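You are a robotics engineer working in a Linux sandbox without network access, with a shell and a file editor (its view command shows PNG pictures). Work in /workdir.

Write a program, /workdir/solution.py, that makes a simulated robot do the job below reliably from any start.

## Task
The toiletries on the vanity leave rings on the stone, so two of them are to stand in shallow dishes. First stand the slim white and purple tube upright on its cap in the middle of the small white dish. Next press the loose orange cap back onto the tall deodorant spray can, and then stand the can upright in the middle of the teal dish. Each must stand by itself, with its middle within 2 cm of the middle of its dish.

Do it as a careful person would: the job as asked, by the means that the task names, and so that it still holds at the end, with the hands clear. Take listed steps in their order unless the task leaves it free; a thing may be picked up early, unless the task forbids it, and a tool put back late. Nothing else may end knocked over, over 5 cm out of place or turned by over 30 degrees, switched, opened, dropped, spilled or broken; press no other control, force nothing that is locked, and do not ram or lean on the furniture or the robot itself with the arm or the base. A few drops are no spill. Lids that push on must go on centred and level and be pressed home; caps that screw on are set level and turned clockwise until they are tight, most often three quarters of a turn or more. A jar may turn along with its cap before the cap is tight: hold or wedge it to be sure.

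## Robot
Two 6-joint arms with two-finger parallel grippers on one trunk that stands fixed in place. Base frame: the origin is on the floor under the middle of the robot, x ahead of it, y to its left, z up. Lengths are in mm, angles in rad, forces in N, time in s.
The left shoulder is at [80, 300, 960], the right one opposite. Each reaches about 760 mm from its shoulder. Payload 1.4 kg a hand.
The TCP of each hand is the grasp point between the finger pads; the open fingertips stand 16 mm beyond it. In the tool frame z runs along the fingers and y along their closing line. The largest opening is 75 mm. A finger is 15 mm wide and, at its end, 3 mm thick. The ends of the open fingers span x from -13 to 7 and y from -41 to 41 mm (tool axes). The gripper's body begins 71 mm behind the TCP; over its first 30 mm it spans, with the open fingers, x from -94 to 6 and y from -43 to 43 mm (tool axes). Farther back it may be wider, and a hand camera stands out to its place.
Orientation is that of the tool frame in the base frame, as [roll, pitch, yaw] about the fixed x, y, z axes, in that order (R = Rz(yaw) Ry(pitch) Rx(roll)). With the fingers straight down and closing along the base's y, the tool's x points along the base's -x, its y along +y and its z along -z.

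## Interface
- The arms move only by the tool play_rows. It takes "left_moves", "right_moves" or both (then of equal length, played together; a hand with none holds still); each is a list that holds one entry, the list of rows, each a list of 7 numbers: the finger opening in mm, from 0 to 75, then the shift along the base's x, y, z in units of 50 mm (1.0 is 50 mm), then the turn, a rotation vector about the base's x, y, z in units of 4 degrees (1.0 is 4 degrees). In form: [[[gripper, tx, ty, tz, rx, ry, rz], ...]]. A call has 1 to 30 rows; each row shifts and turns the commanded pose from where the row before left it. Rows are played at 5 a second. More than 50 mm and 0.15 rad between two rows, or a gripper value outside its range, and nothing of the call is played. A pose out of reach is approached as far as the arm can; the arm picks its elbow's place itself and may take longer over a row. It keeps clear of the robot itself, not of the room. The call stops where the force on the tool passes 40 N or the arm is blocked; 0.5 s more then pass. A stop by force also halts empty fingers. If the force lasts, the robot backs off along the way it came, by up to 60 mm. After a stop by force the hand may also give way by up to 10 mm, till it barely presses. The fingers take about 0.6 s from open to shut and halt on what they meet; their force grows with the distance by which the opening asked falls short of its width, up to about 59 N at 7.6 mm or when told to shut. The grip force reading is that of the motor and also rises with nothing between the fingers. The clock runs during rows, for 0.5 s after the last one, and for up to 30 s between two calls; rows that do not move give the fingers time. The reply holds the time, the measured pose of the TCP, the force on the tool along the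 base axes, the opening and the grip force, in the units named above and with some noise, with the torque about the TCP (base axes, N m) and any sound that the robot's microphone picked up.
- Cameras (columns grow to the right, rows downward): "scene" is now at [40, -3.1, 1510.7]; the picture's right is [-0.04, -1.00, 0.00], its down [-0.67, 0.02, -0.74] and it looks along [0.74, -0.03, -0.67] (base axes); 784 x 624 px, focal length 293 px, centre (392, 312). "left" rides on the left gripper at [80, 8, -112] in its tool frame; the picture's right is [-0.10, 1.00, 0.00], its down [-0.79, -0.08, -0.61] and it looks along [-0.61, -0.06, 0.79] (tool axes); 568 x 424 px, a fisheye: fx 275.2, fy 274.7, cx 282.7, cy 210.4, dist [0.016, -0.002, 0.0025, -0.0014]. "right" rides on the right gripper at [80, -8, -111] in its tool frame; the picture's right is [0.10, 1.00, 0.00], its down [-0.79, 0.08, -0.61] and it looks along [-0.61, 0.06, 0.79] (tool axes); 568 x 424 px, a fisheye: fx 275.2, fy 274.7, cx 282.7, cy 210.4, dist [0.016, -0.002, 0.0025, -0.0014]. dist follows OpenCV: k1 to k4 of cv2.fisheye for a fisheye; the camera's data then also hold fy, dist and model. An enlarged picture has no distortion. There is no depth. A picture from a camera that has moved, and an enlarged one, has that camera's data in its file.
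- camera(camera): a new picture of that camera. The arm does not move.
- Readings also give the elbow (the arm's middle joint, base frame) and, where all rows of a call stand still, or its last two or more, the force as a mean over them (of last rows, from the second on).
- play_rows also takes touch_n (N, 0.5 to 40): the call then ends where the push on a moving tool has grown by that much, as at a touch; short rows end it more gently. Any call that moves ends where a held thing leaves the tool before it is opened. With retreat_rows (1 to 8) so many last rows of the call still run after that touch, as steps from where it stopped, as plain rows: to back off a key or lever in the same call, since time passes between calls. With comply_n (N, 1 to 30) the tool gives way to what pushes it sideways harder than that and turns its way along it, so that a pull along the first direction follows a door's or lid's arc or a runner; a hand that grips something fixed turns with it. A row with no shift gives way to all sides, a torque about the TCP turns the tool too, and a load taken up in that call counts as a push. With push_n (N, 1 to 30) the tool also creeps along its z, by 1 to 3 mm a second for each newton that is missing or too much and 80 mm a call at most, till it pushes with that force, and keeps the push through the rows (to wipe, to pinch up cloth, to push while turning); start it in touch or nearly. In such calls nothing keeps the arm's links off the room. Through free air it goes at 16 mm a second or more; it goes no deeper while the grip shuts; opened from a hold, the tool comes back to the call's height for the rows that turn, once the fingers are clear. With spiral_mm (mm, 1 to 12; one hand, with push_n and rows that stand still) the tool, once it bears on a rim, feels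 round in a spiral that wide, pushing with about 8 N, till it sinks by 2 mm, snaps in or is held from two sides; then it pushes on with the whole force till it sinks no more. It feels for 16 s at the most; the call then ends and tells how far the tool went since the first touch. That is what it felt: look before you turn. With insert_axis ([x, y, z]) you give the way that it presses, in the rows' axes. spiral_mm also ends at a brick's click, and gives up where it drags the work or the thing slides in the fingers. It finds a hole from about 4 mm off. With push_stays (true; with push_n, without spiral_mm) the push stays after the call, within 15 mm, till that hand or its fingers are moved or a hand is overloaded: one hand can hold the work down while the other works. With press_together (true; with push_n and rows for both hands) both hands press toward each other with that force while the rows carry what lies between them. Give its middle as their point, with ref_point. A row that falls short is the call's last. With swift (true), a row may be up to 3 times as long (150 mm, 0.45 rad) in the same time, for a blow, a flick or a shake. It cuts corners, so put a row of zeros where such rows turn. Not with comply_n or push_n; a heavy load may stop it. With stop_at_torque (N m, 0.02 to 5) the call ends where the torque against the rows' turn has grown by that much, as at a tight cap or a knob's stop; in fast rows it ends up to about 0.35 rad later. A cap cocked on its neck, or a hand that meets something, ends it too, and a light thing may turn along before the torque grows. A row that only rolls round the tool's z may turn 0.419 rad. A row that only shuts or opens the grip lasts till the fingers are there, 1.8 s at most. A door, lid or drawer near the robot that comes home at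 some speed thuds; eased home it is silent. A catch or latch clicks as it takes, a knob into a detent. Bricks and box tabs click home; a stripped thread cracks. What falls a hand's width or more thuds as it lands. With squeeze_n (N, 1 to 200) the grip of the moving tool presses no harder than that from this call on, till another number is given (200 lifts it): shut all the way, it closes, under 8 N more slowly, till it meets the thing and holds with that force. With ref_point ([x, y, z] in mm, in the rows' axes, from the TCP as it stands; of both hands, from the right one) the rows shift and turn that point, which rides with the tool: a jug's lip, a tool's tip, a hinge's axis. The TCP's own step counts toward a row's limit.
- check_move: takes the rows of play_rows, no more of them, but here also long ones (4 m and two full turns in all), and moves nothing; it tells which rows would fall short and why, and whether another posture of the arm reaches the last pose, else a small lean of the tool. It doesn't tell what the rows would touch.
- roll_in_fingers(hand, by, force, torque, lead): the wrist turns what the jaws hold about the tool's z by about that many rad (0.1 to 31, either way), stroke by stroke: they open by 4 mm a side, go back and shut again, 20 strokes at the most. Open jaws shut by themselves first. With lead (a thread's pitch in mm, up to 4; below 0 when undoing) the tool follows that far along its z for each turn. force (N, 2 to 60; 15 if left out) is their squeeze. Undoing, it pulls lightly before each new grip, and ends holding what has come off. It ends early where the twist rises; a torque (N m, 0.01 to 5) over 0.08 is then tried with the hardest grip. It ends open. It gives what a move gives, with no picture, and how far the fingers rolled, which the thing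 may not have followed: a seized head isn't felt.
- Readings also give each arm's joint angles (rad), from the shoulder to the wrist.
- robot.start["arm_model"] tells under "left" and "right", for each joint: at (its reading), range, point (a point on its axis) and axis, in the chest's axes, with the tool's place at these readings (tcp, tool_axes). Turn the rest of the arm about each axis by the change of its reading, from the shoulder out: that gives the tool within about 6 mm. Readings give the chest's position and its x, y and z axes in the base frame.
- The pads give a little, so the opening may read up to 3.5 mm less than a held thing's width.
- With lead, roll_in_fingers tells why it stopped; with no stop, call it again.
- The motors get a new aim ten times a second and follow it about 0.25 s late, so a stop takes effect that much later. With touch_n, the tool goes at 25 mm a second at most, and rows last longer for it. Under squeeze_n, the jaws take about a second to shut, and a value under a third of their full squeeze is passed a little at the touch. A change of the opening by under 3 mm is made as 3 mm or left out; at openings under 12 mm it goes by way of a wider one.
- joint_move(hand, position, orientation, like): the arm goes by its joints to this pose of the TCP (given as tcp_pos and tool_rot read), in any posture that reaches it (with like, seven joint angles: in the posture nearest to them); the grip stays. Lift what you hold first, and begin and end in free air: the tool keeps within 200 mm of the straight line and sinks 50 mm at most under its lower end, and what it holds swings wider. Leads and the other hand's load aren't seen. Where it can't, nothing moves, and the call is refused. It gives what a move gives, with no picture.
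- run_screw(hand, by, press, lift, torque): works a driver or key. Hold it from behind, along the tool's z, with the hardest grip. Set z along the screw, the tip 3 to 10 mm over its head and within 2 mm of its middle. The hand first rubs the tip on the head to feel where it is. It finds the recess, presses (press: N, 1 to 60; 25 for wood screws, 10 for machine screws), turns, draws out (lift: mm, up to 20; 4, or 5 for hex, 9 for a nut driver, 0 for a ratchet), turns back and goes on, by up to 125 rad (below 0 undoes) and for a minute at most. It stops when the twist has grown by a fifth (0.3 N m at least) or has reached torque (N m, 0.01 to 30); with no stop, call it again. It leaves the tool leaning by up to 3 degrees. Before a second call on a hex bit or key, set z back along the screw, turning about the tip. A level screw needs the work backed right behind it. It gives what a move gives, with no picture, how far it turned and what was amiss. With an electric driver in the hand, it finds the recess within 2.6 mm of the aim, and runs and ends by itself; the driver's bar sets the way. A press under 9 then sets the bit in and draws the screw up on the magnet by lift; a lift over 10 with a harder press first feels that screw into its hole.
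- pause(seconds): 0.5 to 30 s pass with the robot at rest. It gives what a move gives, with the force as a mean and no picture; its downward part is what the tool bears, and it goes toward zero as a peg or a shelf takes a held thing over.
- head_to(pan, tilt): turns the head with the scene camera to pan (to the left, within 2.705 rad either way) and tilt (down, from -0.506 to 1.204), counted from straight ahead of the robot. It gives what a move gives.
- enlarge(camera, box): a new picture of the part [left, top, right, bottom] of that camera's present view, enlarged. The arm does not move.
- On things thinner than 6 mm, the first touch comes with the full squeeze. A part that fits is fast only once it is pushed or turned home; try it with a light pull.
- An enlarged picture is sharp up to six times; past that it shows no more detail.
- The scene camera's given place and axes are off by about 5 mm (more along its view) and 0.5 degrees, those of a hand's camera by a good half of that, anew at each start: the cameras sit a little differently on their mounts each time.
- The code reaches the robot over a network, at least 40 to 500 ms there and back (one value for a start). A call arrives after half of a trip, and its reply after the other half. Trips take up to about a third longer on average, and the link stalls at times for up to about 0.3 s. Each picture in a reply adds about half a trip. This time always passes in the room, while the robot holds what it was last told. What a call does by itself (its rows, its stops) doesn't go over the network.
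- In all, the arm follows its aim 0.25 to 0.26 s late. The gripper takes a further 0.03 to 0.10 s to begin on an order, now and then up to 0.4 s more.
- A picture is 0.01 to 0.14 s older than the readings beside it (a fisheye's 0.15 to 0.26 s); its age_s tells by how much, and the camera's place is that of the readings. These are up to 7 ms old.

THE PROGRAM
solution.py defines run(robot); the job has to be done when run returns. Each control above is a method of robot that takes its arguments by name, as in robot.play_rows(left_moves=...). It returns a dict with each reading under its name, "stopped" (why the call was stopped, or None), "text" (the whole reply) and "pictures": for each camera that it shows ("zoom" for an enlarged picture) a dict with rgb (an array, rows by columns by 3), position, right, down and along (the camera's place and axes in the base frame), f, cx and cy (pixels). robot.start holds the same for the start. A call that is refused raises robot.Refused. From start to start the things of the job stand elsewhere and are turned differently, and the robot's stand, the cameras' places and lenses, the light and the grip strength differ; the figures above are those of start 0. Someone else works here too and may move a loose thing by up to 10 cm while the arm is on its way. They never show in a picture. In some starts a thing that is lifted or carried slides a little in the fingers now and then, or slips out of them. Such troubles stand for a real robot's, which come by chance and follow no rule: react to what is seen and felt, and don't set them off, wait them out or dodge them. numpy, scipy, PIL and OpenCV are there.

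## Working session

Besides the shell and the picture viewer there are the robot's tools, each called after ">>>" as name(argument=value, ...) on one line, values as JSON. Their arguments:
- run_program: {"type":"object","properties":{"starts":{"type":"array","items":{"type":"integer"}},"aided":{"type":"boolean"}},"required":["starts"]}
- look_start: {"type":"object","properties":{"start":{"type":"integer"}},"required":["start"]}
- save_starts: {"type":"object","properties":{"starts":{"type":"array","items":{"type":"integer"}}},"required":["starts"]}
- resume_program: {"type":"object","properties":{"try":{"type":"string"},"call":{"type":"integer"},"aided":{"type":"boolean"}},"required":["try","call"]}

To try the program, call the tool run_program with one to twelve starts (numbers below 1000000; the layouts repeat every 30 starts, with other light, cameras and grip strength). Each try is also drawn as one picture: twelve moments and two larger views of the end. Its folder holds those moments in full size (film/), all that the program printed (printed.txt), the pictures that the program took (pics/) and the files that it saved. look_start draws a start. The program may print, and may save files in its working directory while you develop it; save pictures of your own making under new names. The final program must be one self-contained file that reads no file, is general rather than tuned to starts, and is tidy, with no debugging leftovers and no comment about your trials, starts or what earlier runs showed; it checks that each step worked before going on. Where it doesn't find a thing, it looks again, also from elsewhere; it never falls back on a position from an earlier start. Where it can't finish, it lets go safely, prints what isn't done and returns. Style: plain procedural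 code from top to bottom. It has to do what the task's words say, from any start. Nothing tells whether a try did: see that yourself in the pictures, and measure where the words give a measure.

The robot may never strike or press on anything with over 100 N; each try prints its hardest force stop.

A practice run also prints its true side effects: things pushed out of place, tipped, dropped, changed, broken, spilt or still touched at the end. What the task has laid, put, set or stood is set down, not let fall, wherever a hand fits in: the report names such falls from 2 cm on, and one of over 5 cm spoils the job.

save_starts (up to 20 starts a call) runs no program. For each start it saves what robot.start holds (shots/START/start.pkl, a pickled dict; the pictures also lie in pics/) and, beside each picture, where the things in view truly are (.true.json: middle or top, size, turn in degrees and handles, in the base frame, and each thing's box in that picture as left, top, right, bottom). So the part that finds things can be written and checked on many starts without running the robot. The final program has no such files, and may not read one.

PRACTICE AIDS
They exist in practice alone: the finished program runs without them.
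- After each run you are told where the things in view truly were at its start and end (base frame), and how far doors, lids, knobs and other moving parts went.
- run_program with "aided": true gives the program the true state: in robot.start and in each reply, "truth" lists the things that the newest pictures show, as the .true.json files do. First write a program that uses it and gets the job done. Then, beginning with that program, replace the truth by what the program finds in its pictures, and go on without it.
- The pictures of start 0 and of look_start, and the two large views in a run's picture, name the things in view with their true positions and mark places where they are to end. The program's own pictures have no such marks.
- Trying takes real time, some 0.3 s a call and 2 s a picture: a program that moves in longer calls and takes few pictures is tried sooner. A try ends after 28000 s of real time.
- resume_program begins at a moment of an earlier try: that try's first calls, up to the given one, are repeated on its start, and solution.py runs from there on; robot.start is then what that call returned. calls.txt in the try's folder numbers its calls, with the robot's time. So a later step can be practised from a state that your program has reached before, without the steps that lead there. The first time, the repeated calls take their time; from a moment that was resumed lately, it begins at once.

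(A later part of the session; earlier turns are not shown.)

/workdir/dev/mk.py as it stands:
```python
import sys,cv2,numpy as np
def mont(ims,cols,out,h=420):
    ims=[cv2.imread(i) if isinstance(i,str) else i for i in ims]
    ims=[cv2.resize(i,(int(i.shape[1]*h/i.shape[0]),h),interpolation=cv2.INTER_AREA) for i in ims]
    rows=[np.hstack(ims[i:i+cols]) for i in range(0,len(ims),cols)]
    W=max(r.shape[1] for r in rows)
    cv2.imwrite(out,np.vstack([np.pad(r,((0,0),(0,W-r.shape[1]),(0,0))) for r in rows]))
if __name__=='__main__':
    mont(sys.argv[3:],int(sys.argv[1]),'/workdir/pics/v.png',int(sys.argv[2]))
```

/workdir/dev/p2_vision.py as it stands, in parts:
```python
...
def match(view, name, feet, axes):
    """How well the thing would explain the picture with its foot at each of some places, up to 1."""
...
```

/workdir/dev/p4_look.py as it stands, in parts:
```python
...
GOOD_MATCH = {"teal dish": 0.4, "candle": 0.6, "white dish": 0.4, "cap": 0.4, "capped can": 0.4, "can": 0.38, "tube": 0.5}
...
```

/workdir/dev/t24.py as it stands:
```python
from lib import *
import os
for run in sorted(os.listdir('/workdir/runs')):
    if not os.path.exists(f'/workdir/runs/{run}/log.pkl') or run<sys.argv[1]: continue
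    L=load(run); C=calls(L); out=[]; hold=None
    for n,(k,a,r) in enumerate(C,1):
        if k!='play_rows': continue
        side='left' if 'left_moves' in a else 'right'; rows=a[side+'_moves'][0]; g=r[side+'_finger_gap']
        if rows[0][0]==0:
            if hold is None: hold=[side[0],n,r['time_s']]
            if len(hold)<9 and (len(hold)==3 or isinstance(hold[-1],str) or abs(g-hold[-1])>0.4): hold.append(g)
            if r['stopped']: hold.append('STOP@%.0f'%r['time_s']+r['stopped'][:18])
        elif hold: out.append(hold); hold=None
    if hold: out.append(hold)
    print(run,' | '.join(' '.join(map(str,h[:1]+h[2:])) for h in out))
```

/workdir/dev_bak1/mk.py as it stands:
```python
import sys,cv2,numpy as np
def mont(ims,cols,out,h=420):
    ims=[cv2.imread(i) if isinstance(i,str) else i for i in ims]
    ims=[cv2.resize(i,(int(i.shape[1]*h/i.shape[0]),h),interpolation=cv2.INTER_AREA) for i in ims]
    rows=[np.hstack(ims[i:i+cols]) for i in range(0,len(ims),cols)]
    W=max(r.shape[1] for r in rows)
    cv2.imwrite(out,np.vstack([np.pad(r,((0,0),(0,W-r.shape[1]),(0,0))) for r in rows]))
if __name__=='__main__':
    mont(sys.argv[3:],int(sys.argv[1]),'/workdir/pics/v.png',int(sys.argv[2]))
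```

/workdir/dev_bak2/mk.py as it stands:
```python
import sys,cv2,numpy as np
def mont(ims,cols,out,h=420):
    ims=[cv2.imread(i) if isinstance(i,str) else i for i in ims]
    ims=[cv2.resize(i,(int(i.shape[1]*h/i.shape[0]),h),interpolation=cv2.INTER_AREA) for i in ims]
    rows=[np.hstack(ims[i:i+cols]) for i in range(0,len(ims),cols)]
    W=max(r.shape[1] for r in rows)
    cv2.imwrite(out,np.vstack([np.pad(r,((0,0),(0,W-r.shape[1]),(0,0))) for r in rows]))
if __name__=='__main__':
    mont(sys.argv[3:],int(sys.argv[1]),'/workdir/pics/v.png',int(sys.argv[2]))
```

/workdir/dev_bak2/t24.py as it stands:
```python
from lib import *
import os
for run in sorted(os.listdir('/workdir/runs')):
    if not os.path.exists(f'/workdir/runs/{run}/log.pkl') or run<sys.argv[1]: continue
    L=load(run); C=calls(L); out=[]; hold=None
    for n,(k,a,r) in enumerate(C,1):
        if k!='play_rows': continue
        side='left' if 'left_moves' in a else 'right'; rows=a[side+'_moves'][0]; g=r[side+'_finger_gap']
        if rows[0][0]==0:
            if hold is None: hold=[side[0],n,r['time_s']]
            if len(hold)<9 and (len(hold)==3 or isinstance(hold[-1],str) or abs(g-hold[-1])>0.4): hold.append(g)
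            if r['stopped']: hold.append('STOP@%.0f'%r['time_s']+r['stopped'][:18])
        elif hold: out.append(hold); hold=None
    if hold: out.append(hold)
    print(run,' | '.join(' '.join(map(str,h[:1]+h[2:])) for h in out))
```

>>> run_program(starts=[25,63,71,72,1,5], aided=true)

```text
start 25: the program ran to its end; ended at 57 s after 29 calls; force stops 0; side effects: none; picture: runs/017_start25/film.png
truly, at the start (base frame, mm): night serum middle [417.0, 167.0, 950.0], turned -66.0 degrees; shell dish middle [420.0, 20.0, 906.0], turned 0.0 degrees; deodorant spray middle [596.0, -182.0, 986.0], turned -67.0 degrees; ring dish middle [430.0, -110.0, 908.0], turned 0.0 degrees; deodorant cap middle [500.0, 210.0, 914.0], turned 0.0 degrees; top vanity drawer middle [543.0, -9.0, 765.0], slid to 0.0 (shut 0.0, open 390.0); jar candle middle [610.0, 48.0, 932.0], turned 0.0 degrees; hand soap middle [712.0, 255.0, 971.0], turned -50.0 degrees; hand soap pump middle [706.0, 250.0, 1074.0], slid to -0.0 (shut 0.0, open 14.0)
truly, at the end (base frame, mm): night serum middle [422.0, 17.0, 957.0], turned -76.0 degrees; shell dish middle [420.0, 20.0, 906.0], turned 0.0 degrees; deodorant spray middle [596.0, -182.0, 986.0], turned -67.0 degrees; ring dish middle [430.0, -110.0, 908.0], turned 0.0 degrees; deodorant cap middle [500.0, 210.0, 914.0], turned 0.0 degrees; jar candle middle [610.0, 48.0, 932.0], turned 0.0 degrees; top vanity drawer middle [543.0, -9.0, 765.0], slid to 0.0 (shut 0.0, open 390.0); hand soap pump middle [706.0, 250.0, 1074.0], slid to -0.0 (shut 0.0, open 14.0); hand soap middle [712.0, 255.0, 971.0], turned -50.0 degrees; rose hand wash middle [740.0, -175.0, 971.0], turned -60.0 degrees; rose hand wash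 pump middle [734.0, -179.0, 1074.0], slid to -0.0 (shut 0.0, open 14.0); powder brush middle [821.0, -51.0, 984.0], turned -111.0 degrees
truly, parts that move: top vanity drawer slides from 0 (shut) to 390 (open) mm: 0 at the start, 0 to 0 on the way, 0 at the end; hand soap pump slides from 0 (shut) to 14 (open) mm: -0 at the start, -0 to -0 on the way, -0 at the end; rose hand wash pump slides from 0 (shut) to 14 (open) mm: -0 at the start, -0 to -0 on the way, -0 at the end; middle vanity drawer slides from 0 (shut) to 390 (open) mm: 0 at the start, 0 to 0 on the way, 0 at the end
result done

start 63: the program ran to its end; ended at 74 s after 41 calls; force stops 0; side effects: none; picture: runs/017_start63/film.png
truly, at the start (base frame, mm): night serum middle [669.0, 164.0, 950.0], turned 93.0 degrees; shell dish middle [520.0, 20.0, 906.0], turned 0.0 degrees; deodorant spray middle [640.0, -141.0, 986.0], turned 48.0 degrees; ring dish middle [530.0, -110.0, 908.0], turned 0.0 degrees; deodorant cap middle [600.0, 210.0, 914.0], turned 0.0 degrees; jar candle middle [710.0, 48.0, 932.0], turned 0.0 degrees; top vanity drawer middle [643.0, -9.0, 765.0], slid to 0.0 (shut 0.0, open 390.0); hand soap middle [812.0, 255.0, 971.0], turned -50.0 degrees
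truly, at the end (base frame, mm): night serum middle [527.0, 14.0, 957.0], turned 78.0 degrees; shell dish middle [520.0, 20.0, 906.0], turned 0.0 degrees; deodorant spray middle [640.0, -141.0, 986.0], turned 48.0 degrees; ring dish middle [530.0, -110.0, 908.0], turned 0.0 degrees; deodorant cap middle [600.0, 210.0, 914.0], turned 0.0 degrees; jar candle middle [710.0, 48.0, 932.0], turned 0.0 degrees; dental tape lid middle [614.0, -8.0, 748.0], turned to -0.0 degrees (shut 0.0, open 120.0); top vanity drawer middle [643.0, -9.0, 765.0], slid to 0.0 (shut 0.0, open 390.0); hand soap middle [812.0, 255.0, 971.0], turned -50.0 degrees; hand soap pump middle [806.0, 250.0, 1074.0], slid to -0.0 (shut 0.0, open 14.0); rose hand wash middle [840.0, -175.0, 971.0], turned -60.0 degrees; rose hand wash pump middle [834.0, -179.0, 1074.0], slid to -0.0 (shut 0.0, open 14.0); powder brush middle [921.0, -51.0, 984.0], turned -111.0 degrees
truly, parts that move: top vanity drawer slides from 0 (shut) to 390 (open) mm: 0 at the start, 0 to 0 on the way, 0 at the end; dental tape lid turns from 0 (shut) to 120 (open) degrees: -0 at the start, -0 to -0 on the way, -0 at the end; hand soap pump slides from 0 (shut) to 14 (open) mm: -0 at the start, -0 to -0 on the way, -0 at the end; left sink cold tap turns from 0 (shut) to 80 (open) degrees: 0 at the start, 0 to 0 on the way, 0 at the end; rose hand wash pump slides from 0 (shut) to 14 (open) mm: -0 at the start, -0 to -0 on the way, -0 at the end; middle vanity drawer slides from 0 (shut) to 390 (open) mm: 0 at the start, 0 to 0 on the way, 0 at the end
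result done

start 71: the program ran to its end; ended at 55 s after 30 calls; force stops 0; side effects: none; picture: runs/017_start71/film.png
truly, at the start (base frame, mm): night serum middle [548.0, 221.0, 950.0], turned -66.0 degrees; shell dish middle [570.0, 70.0, 906.0], turned 0.0 degrees; deodorant spray middle [704.0, -15.0, 986.0], turned 24.0 degrees; ring dish middle [580.0, -60.0, 908.0], turned 0.0 degrees; deodorant cap middle [650.0, 260.0, 914.0], turned 0.0 degrees; top vanity drawer middle [693.0, 41.0, 765.0], slid to 0.0 (shut 0.0, open 390.0); jar candle middle [760.0, 98.0, 932.0], turned 0.0 degrees
truly, at the end (base frame, mm): night serum middle [577.0, 69.0, 957.0], turned -77.0 degrees; shell dish middle [570.0, 70.0, 906.0], turned 0.0 degrees; deodorant spray middle [704.0, -15.0, 986.0], turned 24.0 degrees; ring dish middle [580.0, -60.0, 908.0], turned 0.0 degrees; deodorant cap middle [650.0, 260.0, 914.0], turned 0.0 degrees; jar candle middle [760.0, 98.0, 932.0], turned 0.0 degrees; top vanity drawer middle [693.0, 41.0, 765.0], slid to 0.0 (shut 0.0, open 390.0); hand soap pump middle [856.0, 300.0, 1074.0], slid to -0.0 (shut 0.0, open 14.0); hand soap middle [862.0, 305.0, 971.0], turned -50.0 degrees; rose hand wash middle [890.0, -125.0, 971.0], turned -60.0 degrees; rose hand wash pump middle [884.0, -129.0, 1074.0], slid to -0.0 (shut 0.0, open 14.0); powder brush middle [971.0, -1.0, 984.0], turned -111.0 degrees
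truly, parts that move: top vanity drawer slides from 0 (shut) to 390 (open) mm: 0 at the start, 0 to 0 on the way, 0 at the end; dental tape lid turns from 0 (shut) to 120 (open) degrees: -0 at the start, -0 to -0 on the way, -0 at the end; hand soap pump slides from 0 (shut) to 14 (open) mm: -0 at the start, -0 to -0 on the way, -0 at the end; rose hand wash pump slides from 0 (shut) to 14 (open) mm: -0 at the start, -0 to -0 on the way, -0 at the end; middle vanity drawer slides from 0 (shut) to 390 (open) mm: 0 at the start, 0 to 0 on the way, 0 at the end
result done

start 72: the program ran to its end; ended at 57 s after 33 calls; force stops 0; side effects: none; picture: runs/017_start72/film.png
truly, at the start (base frame, mm): night serum middle [514.0, 245.0, 950.0], turned 104.0 degrees; shell dish middle [520.0, 70.0, 906.0], turned 0.0 degrees; deodorant spray middle [589.0, -172.0, 986.0], turned -111.0 degrees; ring dish middle [530.0, -60.0, 908.0], turned 0.0 degrees; deodorant cap middle [600.0, 260.0, 914.0], turned 0.0 degrees; dental tape lid middle [614.0, 42.0, 748.0], turned to -0.0 degrees (shut 0.0, open 120.0); jar candle middle [710.0, 98.0, 932.0], turned 0.0 degrees; top vanity drawer middle [643.0, 41.0, 765.0], slid to 0.0 (shut 0.0, open 390.0); hand soap middle [812.0, 305.0, 971.0], turned -50.0 degrees
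truly, at the end (base frame, mm): night serum middle [524.0, 71.0, 957.0], turned 92.0 degrees; shell dish middle [520.0, 70.0, 906.0], turned 0.0 degrees; deodorant spray middle [589.0, -172.0, 986.0], turned -111.0 degrees; ring dish middle [530.0, -60.0, 908.0], turned 0.0 degrees; deodorant cap middle [600.0, 260.0, 914.0], turned 0.0 degrees; jar candle middle [710.0, 98.0, 932.0], turned 0.0 degrees; dental tape lid middle [614.0, 42.0, 748.0], turned to -0.0 degrees (shut 0.0, open 120.0); top vanity drawer middle [643.0, 41.0, 765.0], slid to 0.0 (shut 0.0, open 390.0); hand soap middle [812.0, 305.0, 971.0], turned -50.0 degrees; hand soap pump middle [806.0, 300.0, 1074.0], slid to -0.0 (shut 0.0, open 14.0); rose hand wash middle [840.0, -125.0, 971.0], turned -60.0 degrees; rose hand wash pump middle [834.0, -129.0, 1074.0], slid to -0.0 (shut 0.0, open 14.0); powder brush middle [921.0, -1.0, 984.0], turned -111.0 degrees
truly, parts that move: dental tape lid turns from 0 (shut) to 120 (open) degrees: -0 at the start, -0 to -0 on the way, -0 at the end; top vanity drawer slides from 0 (shut) to 390 (open) mm: 0 at the start, 0 to 0 on the way, 0 at the end; hand soap pump slides from 0 (shut) to 14 (open) mm: -0 at the start, -0 to -0 on the way, -0 at the end; rose hand wash pump slides from 0 (shut) to 14 (open) mm: -0 at the start, -0 to -0 on the way, -0 at the end; middle vanity drawer slides from 0 (shut) to 390 (open) mm: 0 at the start, 0 to 0 on the way, 0 at the end
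result done

start 1: the program ran to its end; ended at 63 s after 38 calls; force stops 0; side effects: none; picture: runs/017_start1/film.png
truly, at the start (base frame, mm): night serum middle [523.0, 114.0, 950.0], turned 9.0 degrees; shell dish middle [470.0, 20.0, 906.0], turned 0.0 degrees; deodorant spray middle [582.0, -192.0, 986.0], turned -114.0 degrees; ring dish middle [480.0, -110.0, 908.0], turned 0.0 degrees; deodorant cap middle [550.0, 210.0, 914.0], turned 0.0 degrees; top vanity drawer middle [593.0, -9.0, 765.0], slid to 0.0 (shut 0.0, open 390.0); jar candle middle [660.0, 48.0, 932.0], turned 0.0 degrees
truly, at the end (base frame, mm): night serum middle [474.0, 20.0, 957.0], turned -4.0 degrees; shell dish middle [470.0, 20.0, 906.0], turned 0.0 degrees; deodorant spray middle [582.0, -192.0, 986.0], turned -114.0 degrees; ring dish middle [480.0, -110.0, 908.0], turned 0.0 degrees; deodorant cap middle [550.0, 210.0, 914.0], turned 0.0 degrees; jar candle middle [660.0, 48.0, 932.0], turned 0.0 degrees; top vanity drawer middle [593.0, -9.0, 765.0], slid to 0.0 (shut 0.0, open 390.0); hand soap pump middle [756.0, 250.0, 1074.0], slid to -0.0 (shut 0.0, open 14.0); hand soap middle [762.0, 255.0, 971.0], turned -50.0 degrees; rose hand wash middle [790.0, -175.0, 971.0], turned -60.0 degrees; rose hand wash pump middle [784.0, -179.0, 1074.0], slid to -0.0 (shut 0.0, open 14.0); powder brush middle [871.0, -51.0, 984.0], turned -111.0 degrees
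truly, parts that move: top vanity drawer slides from 0 (shut) to 390 (open) mm: 0 at the start, 0 to 0 on the way, 0 at the end; hand soap pump slides from 0 (shut) to 14 (open) mm: -0 at the start, -0 to -0 on the way, -0 at the end; rose hand wash pump slides from 0 (shut) to 14 (open) mm: -0 at the start, -0 to -0 on the way, -0 at the end; middle vanity drawer slides from 0 (shut) to 390 (open) mm: 0 at the start, 0 to 0 on the way, 0 at the end
result done

start 5: the program ran to its end; ended at 59 s after 34 calls; force stops 0; side effects: none; picture: runs/017_start5/film.png
truly, at the start (base frame, mm): night serum middle [567.0, 80.0, 950.0], turned 133.0 degrees; shell dish middle [470.0, 20.0, 906.0], turned 0.0 degrees; deodorant spray middle [453.0, -217.0, 986.0], turned 46.0 degrees; ring dish middle [480.0, -110.0, 908.0], turned 0.0 degrees; deodorant cap middle [550.0, 210.0, 914.0], turned 0.0 degrees; top vanity drawer middle [593.0, -9.0, 765.0], slid to 0.0 (shut 0.0, open 390.0); jar candle middle [660.0, 48.0, 932.0], turned 0.0 degrees
truly, at the end (base frame, mm): night serum middle [472.0, 20.0, 957.0], turned 129.0 degrees; shell dish middle [470.0, 20.0, 906.0], turned 0.0 degrees; deodorant spray middle [453.0, -217.0, 986.0], turned 46.0 degrees; ring dish middle [480.0, -110.0, 908.0], turned 0.0 degrees; deodorant cap middle [550.0, 210.0, 914.0], turned 0.0 degrees; jar candle middle [660.0, 48.0, 932.0], turned 0.0 degrees; orange toothbrush middle [549.0, 59.0, 743.0], turned -79.0 degrees; top vanity drawer middle [593.0, -9.0, 765.0], slid to 0.0 (shut 0.0, open 390.0); dental tape middle [564.0, -8.0, 739.0], turned 177.0 degrees; hand soap pump middle [756.0, 250.0, 1074.0], slid to -0.0 (shut 0.0, open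 14.0); hand soap middle [762.0, 255.0, 971.0], turned -50.0 degrees; rose hand wash middle [790.0, -175.0, 971.0], turned -60.0 degrees; rose hand wash pump middle [784.0, -179.0, 1074.0], slid to -0.0 (shut 0.0, open 14.0); powder brush middle [871.0, -51.0, 984.0], turned -111.0 degrees
truly, parts that move: top vanity drawer slides from 0 (shut) to 390 (open) mm: 0 at the start, 0 to 0 on the way, 0 at the end; hand soap pump slides from 0 (shut) to 14 (open) mm: -0 at the start, -0 to -0 on the way, -0 at the end; rose hand wash pump slides from 0 (shut) to 14 (open) mm: -0 at the start, -0 to -0 on the way, -0 at the end
result done
```

```bash
cd /workdir/dev && python3 t24.py 017 | cut -c1-220; grep -h "load \(held\|down\|let go\)" /workdir/runs/017*/detail.txt | cut -c1-140
```

```text
017_start1 l 34.4 23.9
017_start25 l 34.2 24.0
017_start5 l 32.3 20.7 20.1
017_start63 l 40.8 31.0
017_start71 l 32.6 26.6
017_start72 l 32.4 28.2 27.5
19 load held tube gap 23.90 true [524. 116. 895.] tilt 1 belief-true [-0.4 -0.8  0. ]
36 load down tube gap 23.90 true [473.  22. 902.] tilt 2 belief-true [ 1.2 -3.3 -0.3]
37 load let go tube gap 55.80 true [474.  20. 902.] tilt 0 belief-true [-2.   0.  -4.9]
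17 load held tube gap 24.00 true [415. 166. 895.] tilt 1 belief-true [ 2.4  2.5 -0. ]
27 load down tube gap 23.70 true [421.  16. 902.] tilt 1 belief-true [ 3.8  1.  -0.5]
28 load let go tube gap 55.70 true [422.  17. 902.] tilt 0 belief-true [ 0.9  1.7 -4.7]
17 load held tube gap 20.70 true [567.  81. 895.] tilt 0 belief-true [ 2.3  2.9 -0. ]
32 load down tube gap 20.10 true [469.  21. 902.] tilt 3 belief-true [ 5.3 -1.  -0.3]
33 load let go tube gap 56.10 true [472.  20. 902.] tilt 0 belief-true [2.9 0.1 0.2]
21 load held tube gap 31.00 true [669. 165. 895.] tilt 0 belief-true [3.2 3.5 0. ]
39 load down tube gap 31.00 true [524.  16. 902.] tilt 3 belief-true [1.6 3.  0.2]
40 load let go tube gap 55.80 true [527.  14. 902.] tilt 0 belief-true [-4.1  6.6 -5.6]
18 load held tube gap 26.60 true [548. 224. 895.] tilt 1 belief-true [-0.3 -1.9  0. ]
28 load down tube gap 26.60 true [577.  69. 902.] tilt 1 belief-true [-1.9 -0.6  0.5]
29 load let go tube gap 55.70 true [577.  69. 902.] tilt 0 belief-true [-7.6  1.4 -7.5]
19 load held tube gap 28.20 true [514. 248. 895.] tilt 1 belief-true [ 1.5  2.4 -0. ]
31 load down tube gap 27.50 true [522.  71. 902.] tilt 2 belief-true [ 3.9 -1.8 -0.9]
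32 load let go tube gap 55.60 true [524.  71. 902.] tilt 0 belief-true [-3.4  0.  -8. ]
```

```bash
cd /workdir/dev && cat > t26.py <<'E'
from lib import *
import re,collections
GM={k[:5]:v for k,v in GOOD_MATCH.items()}
rows=collections.defaultdict(list)
for f in sorted(glob.glob('/workdir/runs/0*/detail.txt')):
    if f.split('/')[3]<sys.argv[1]: continue
    for l in open(f):
        m=re.match(r'(\d+)  sight (\w+) (.*?) shift \[(.*?)\] (.*)',l)
        if not m: continue
        tg=m[3][:5]; it=re.findall(r'([a-z ]{3,5}) (-?\d\.\d\d) \[(.*?)\]',m[5])
        it=[(n.strip(),float(s),np.array(e.split(),float)) for n,s,e in it]
        G={k.strip():v for k,v in GM.items()}
        oth=[np.linalg.norm(e) for n,s,e in it if n!=tg.strip() and s>G[n]]
        ts=[s for n,s,e in it if n==tg.strip()]
        rows[m[3]].append((len(oth),min(oth,default=-1),ts[0] if ts else -1,np.linalg.norm(np.array(m[4].split(),float))))
for k,v in rows.items():
    v=np.array(v); print(k,len(v),'n others',np.bincount(v[:,0].astype(int)),'least other',np.percentile(v[:,1],[50,90,100]),'score x100',100*np.percentile(v[:,2],[0,10,50]),'shift',np.percentile(v[:,3],[50,90,100]))
E
python3 t26.py 014; grep " sight" /workdir/runs/016_start7/detail.txt | cut -c1-220
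```

```text
tube 57 n others [ 0  0  7 12 24 14] least other [1.7 3.4 4.6] score x100 [60. 62. 71.] shift [11.2 17.6 23.6]
white dish 17 n others [0 0 8 9] least other [2.4 4.8 6.7] score x100 [60. 61. 67.] shift [ 9.  17.4 25.7]
can 22 n others [0 8 8 6] least other [10.8 15.1 17.9] score x100 [40.  51.7 68.5] shift [12.8 14.9 22.5]
None 18 n others [ 0  2  3  3 10] least other [ 3.1  7.6 18.4] score x100 [-100. -100. -100.] shift [ 9.1 15.8 25.3]
cap 57 n others [14 11 25  7] least other [ 2.4  8.5 27.1] score x100 [80. 84. 95.] shift [11.8 18.6 22.8]
capped can 40 n others [ 0  8  1 24  7] least other [ 8.  17.2 28.3] score x100 [40.  47.9 66.5] shift [10.5 16.9 28. ]
teal dish 6 n others [0 5 1] least other [4.4 7.2 7.4] score x100 [ 2.   3.  13.5] shift [12.9 15.8 16.1]
9  sight left tube shift [-9.9  4.2  1.3] teal  0.61 [  3.2 -11.9  -2.1] candl 0.48 [ 23.1 -13.4  -7.6] white 0.73 [ 0.6 -1.9  0.4] cap 0.94 [ 2.5 -0.4 -1.5] can 0.53 [  7.8 -15.8  -3.3] tube 0.78 [ 3.1 -2.  -1.7]
12  sight left tube shift [-11.8   3.5   1.4] teal  0.56 [  7.8 -23.   -1.5] candl 0.49 [22.1 -9.7 -3.3] white 0.68 [-1.8  0.4  2.3] cap 0.95 [ 1.5  0.2 -0.3] can 0.43 [  7.8 -16.8  -3.2] tube 0.76 [ 5.2 -3.5 -1.9]
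14  sight left tube shift [-12.2   3.8   3.1] teal  0.40 [  5.1 -25.8   1. ] candl 0.39 [ 23.7 -11.    0.2] white 0.46 [ 2.3 -6.5  1.6] cap 0.91 [-0.1  0.5  1.9] can 0.35 [ 1.7 -7.   5.2] tube 0.68 [ 8.  -5.8 -1.4]
22  sight left white dish shift [-7.9  5.   0. ] teal  0.70 [-1.7 -1.3 -0.2] candl 0.99 [-11.2   0.4   1.8] white 0.77 [ 0.5 -0.4 -0.4] can 0.66 [ 2.6 -7.8  2.3]
39  sight right cap shift [-9.2 -8.9 -6.8] candl 0.98 [-5.9 -0.  -2.7] cap 0.92 [ 0.3  0.3 -0. ]
43  sight right cap shift [-10.4  -8.   -6.3] candl 0.55 [ 6.4  2.2 -1.3] cap 0.84 [ 0.1  0.  -0. ]
45  sight right cap shift [-10.9  -7.5  -7.5] cap 0.94 [ 0.1 -0.   0.1]
54  sight right can shift [-22.4   1.1   1.7] candl 0.85 [-16.7  -3.4   5.5] can 0.59 [ 1.3 -0.  -1.3]
75  sight right capped can shift [-8.6 -4.7 -1.2] teal  0.95 [-0.8  0.2 -0.5] candl 0.87 [-11.4  -9.5   2.9] white 0.28 [ 2.8  6.5 -3. ] cappe 0.70 [-1.4 -0.2  0.4] tube 0.59 [ 6.4 13.1 -6.2]
78  sight right capped can shift [-8.5 -4.2 -1.3] teal  0.85 [-1.2 -0.6  0.3] candl 0.94 [ -9.6 -10.9   2.2] white 0.33 [-1.  -0.2  2. ] cappe 0.80 [-2.1 -0.2  0.2] tube 0.59 [ 7.4 11.6 -3.6]
80  sight right capped can shift [-8.7 -4.4  1. ] teal  0.84 [-1.8 -1.1  3.5] candl 0.96 [ -9.5 -13.    4.8] cappe 0.74 [-3.2 -0.2 -0.6]
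88  sight right teal dish shift [-12.2  -9.    1.8] teal  0.23 [-11.   -7.3   9.5] candl 0.65 [-2.5 -3.8  3.3] white 0.20 [-6.  -7.1  9.7] tube 0.54 [ 7.9 13.3 -8.5]
91  sight right None shift [-10.2  -6.   -0.5] candl 0.65 [ 1.  -0.8  1.2] white 0.19 [-4.2 -5.3  8.8] tube 0.54 [ 4.5  7.5 -3.5]
```

```bash
cd /workdir/dev && grep -h "load seen" /workdir/runs/01[4-7]*/detail.txt | grep -v tube | cut -d' ' -f4- | sort | awk '{printf "%s; ", $0}' | tr -s ' ' | cut -c1-2200; echo; ls /workdir/runs/016_start7/pics | tr '\n' ' '
```

```text
can 0.61 [0.6 0.9 2. ]; can 0.79 [ 1.4 0. -0.4]; can 0.80 [-0.5 -0.2 1.1]; can 0.82 [-0.5 -0.8 0.9]; cap 0.81 [-4.9 0.9 2.4]; cap 0.82 [ 0.8 -0.6 -0.3]; cap 0.83 [ 3.6 0.2 -1. ]; cap 0.84 [ 5.6 1.5 -0. ]; cap 0.86 [ 1.9 -1.1 -2.2]; cap 0.86 [ 2.7 -0.2 0.4]; cap 0.88 [ 2.2 -1.5 -0.6]; cap 0.89 [ 8.9 1.8 -0.4]; cap 0.89 [-0.1 -0.6 0.1]; cap 0.90 [ 1.3 -1.2 -0.4]; cap 0.90 [ 1.6 -1.4 0.1]; cap 0.90 [ 2.3 1.4 -0.3]; cap 0.90 [ 2.8 1.6 -0.6]; cap 0.91 [3.2 1.8 0. ]; cap 0.92 [ 1.4 -1.3 -0.6]; cap 0.92 [ 2.2 -0.2 -0.2]; cap 0.92 [ 6.9 1.3 -1.1]; cap 0.93 [ 0.2 -5. 2. ]; cap 0.94 [ 4.3 2.4 -0.8]; capped can 0.44 [ 5.7 1.6 -13.5]; capped can 0.45 [16.3 6.4 -4. ]; capped can 0.46 [ 1.6 -2.5 0. ]; capped can 0.48 [ 1.1 -1.3 0. ]; capped can 0.48 [-3.5 -2. 0. ]; 

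000_left.json 000_left.png 000_right.json 000_right.png 000_scene.json 000_scene.png 002_left.json 002_left.png 005_right.json 005_right.png 007_scene.json 007_scene.png 008_zoom.json 008_zoom.png 011_left.json 011_left.png 014_left.json 014_left.png 017_left.json 017_left.png 027_left.json 027_left.png 043_scene.json 043_scene.png 044_zoom.json 044_zoom.png 048_right.json 048_right.png 053_right.json 053_right.png 055_right.json 055_right.png 067_right.json 067_right.png 089_scene.json 089_scene.png 090_zoom.json 090_zoom.png 093_right.json 093_right.png 096_right.json 096_right.png 098_right.json 098_right.png 108_right.json 108_right.png 109_scene.json 109_scene.png 110_zoom.json 110_zoom.png 111_right.json 111_right.png 128_scene.json 128_scene.png 129_zoom.json 129_zoom.png 
```

```bash
cd /workdir/dev && cat v6.py mk.py && python3 v6.py x 016_start7:54,88,80 016_start5:82,115 015_start0:62
```

```text
from lib import *
ims=[]; tgt=sys.argv[1]
for arg in sys.argv[2:]:
  run,ns=arg.split(':'); L=load(run)
  for n,w,side,target,T in sights(L):
    if str(n) not in ns.split(','): continue
    v=sight(w,side,target,20) or hand_view(w,side); print(run,n,w[side]['shift'])
    im=cv2.resize(v['rgb'][:,:,::-1],None,fx=2,fy=2,interpolation=cv2.INTER_CUBIC)
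    for k,(f,A) in w['things'].items(): draw(im,v,k,f,A,k=2)
    ims.append(im[:700,280:860][::-1,::-1])
mont(ims,4,'../pics/v.png',540)
import sys,cv2,numpy as np
def mont(ims,cols,out,h=420):
    ims=[cv2.imread(i) if isinstance(i,str) else i for i in ims]
    ims=[cv2.resize(i,(int(i.shape[1]*h/i.shape[0]),h),interpolation=cv2.INTER_AREA) for i in ims]
    rows=[np.hstack(ims[i:i+cols]) for i in range(0,len(ims),cols)]
    W=max(r.shape[1] for r in rows)
    cv2.imwrite(out,np.vstack([np.pad(r,((0,0),(0,W-r.shape[1]),(0,0))) for r in rows]))
if __name__=='__main__':
    mont(sys.argv[3:],int(sys.argv[1]),'/workdir/pics/v.png',int(sys.argv[2]))
016_start7 54 [-22.9   1.1   2.1]
016_start7 80 [-9.  -4.4  1.2]
016_start7 88 [-8.7 -4.4  1. ]
016_start5 82 [ 3.1 -2.4 11.3]
```

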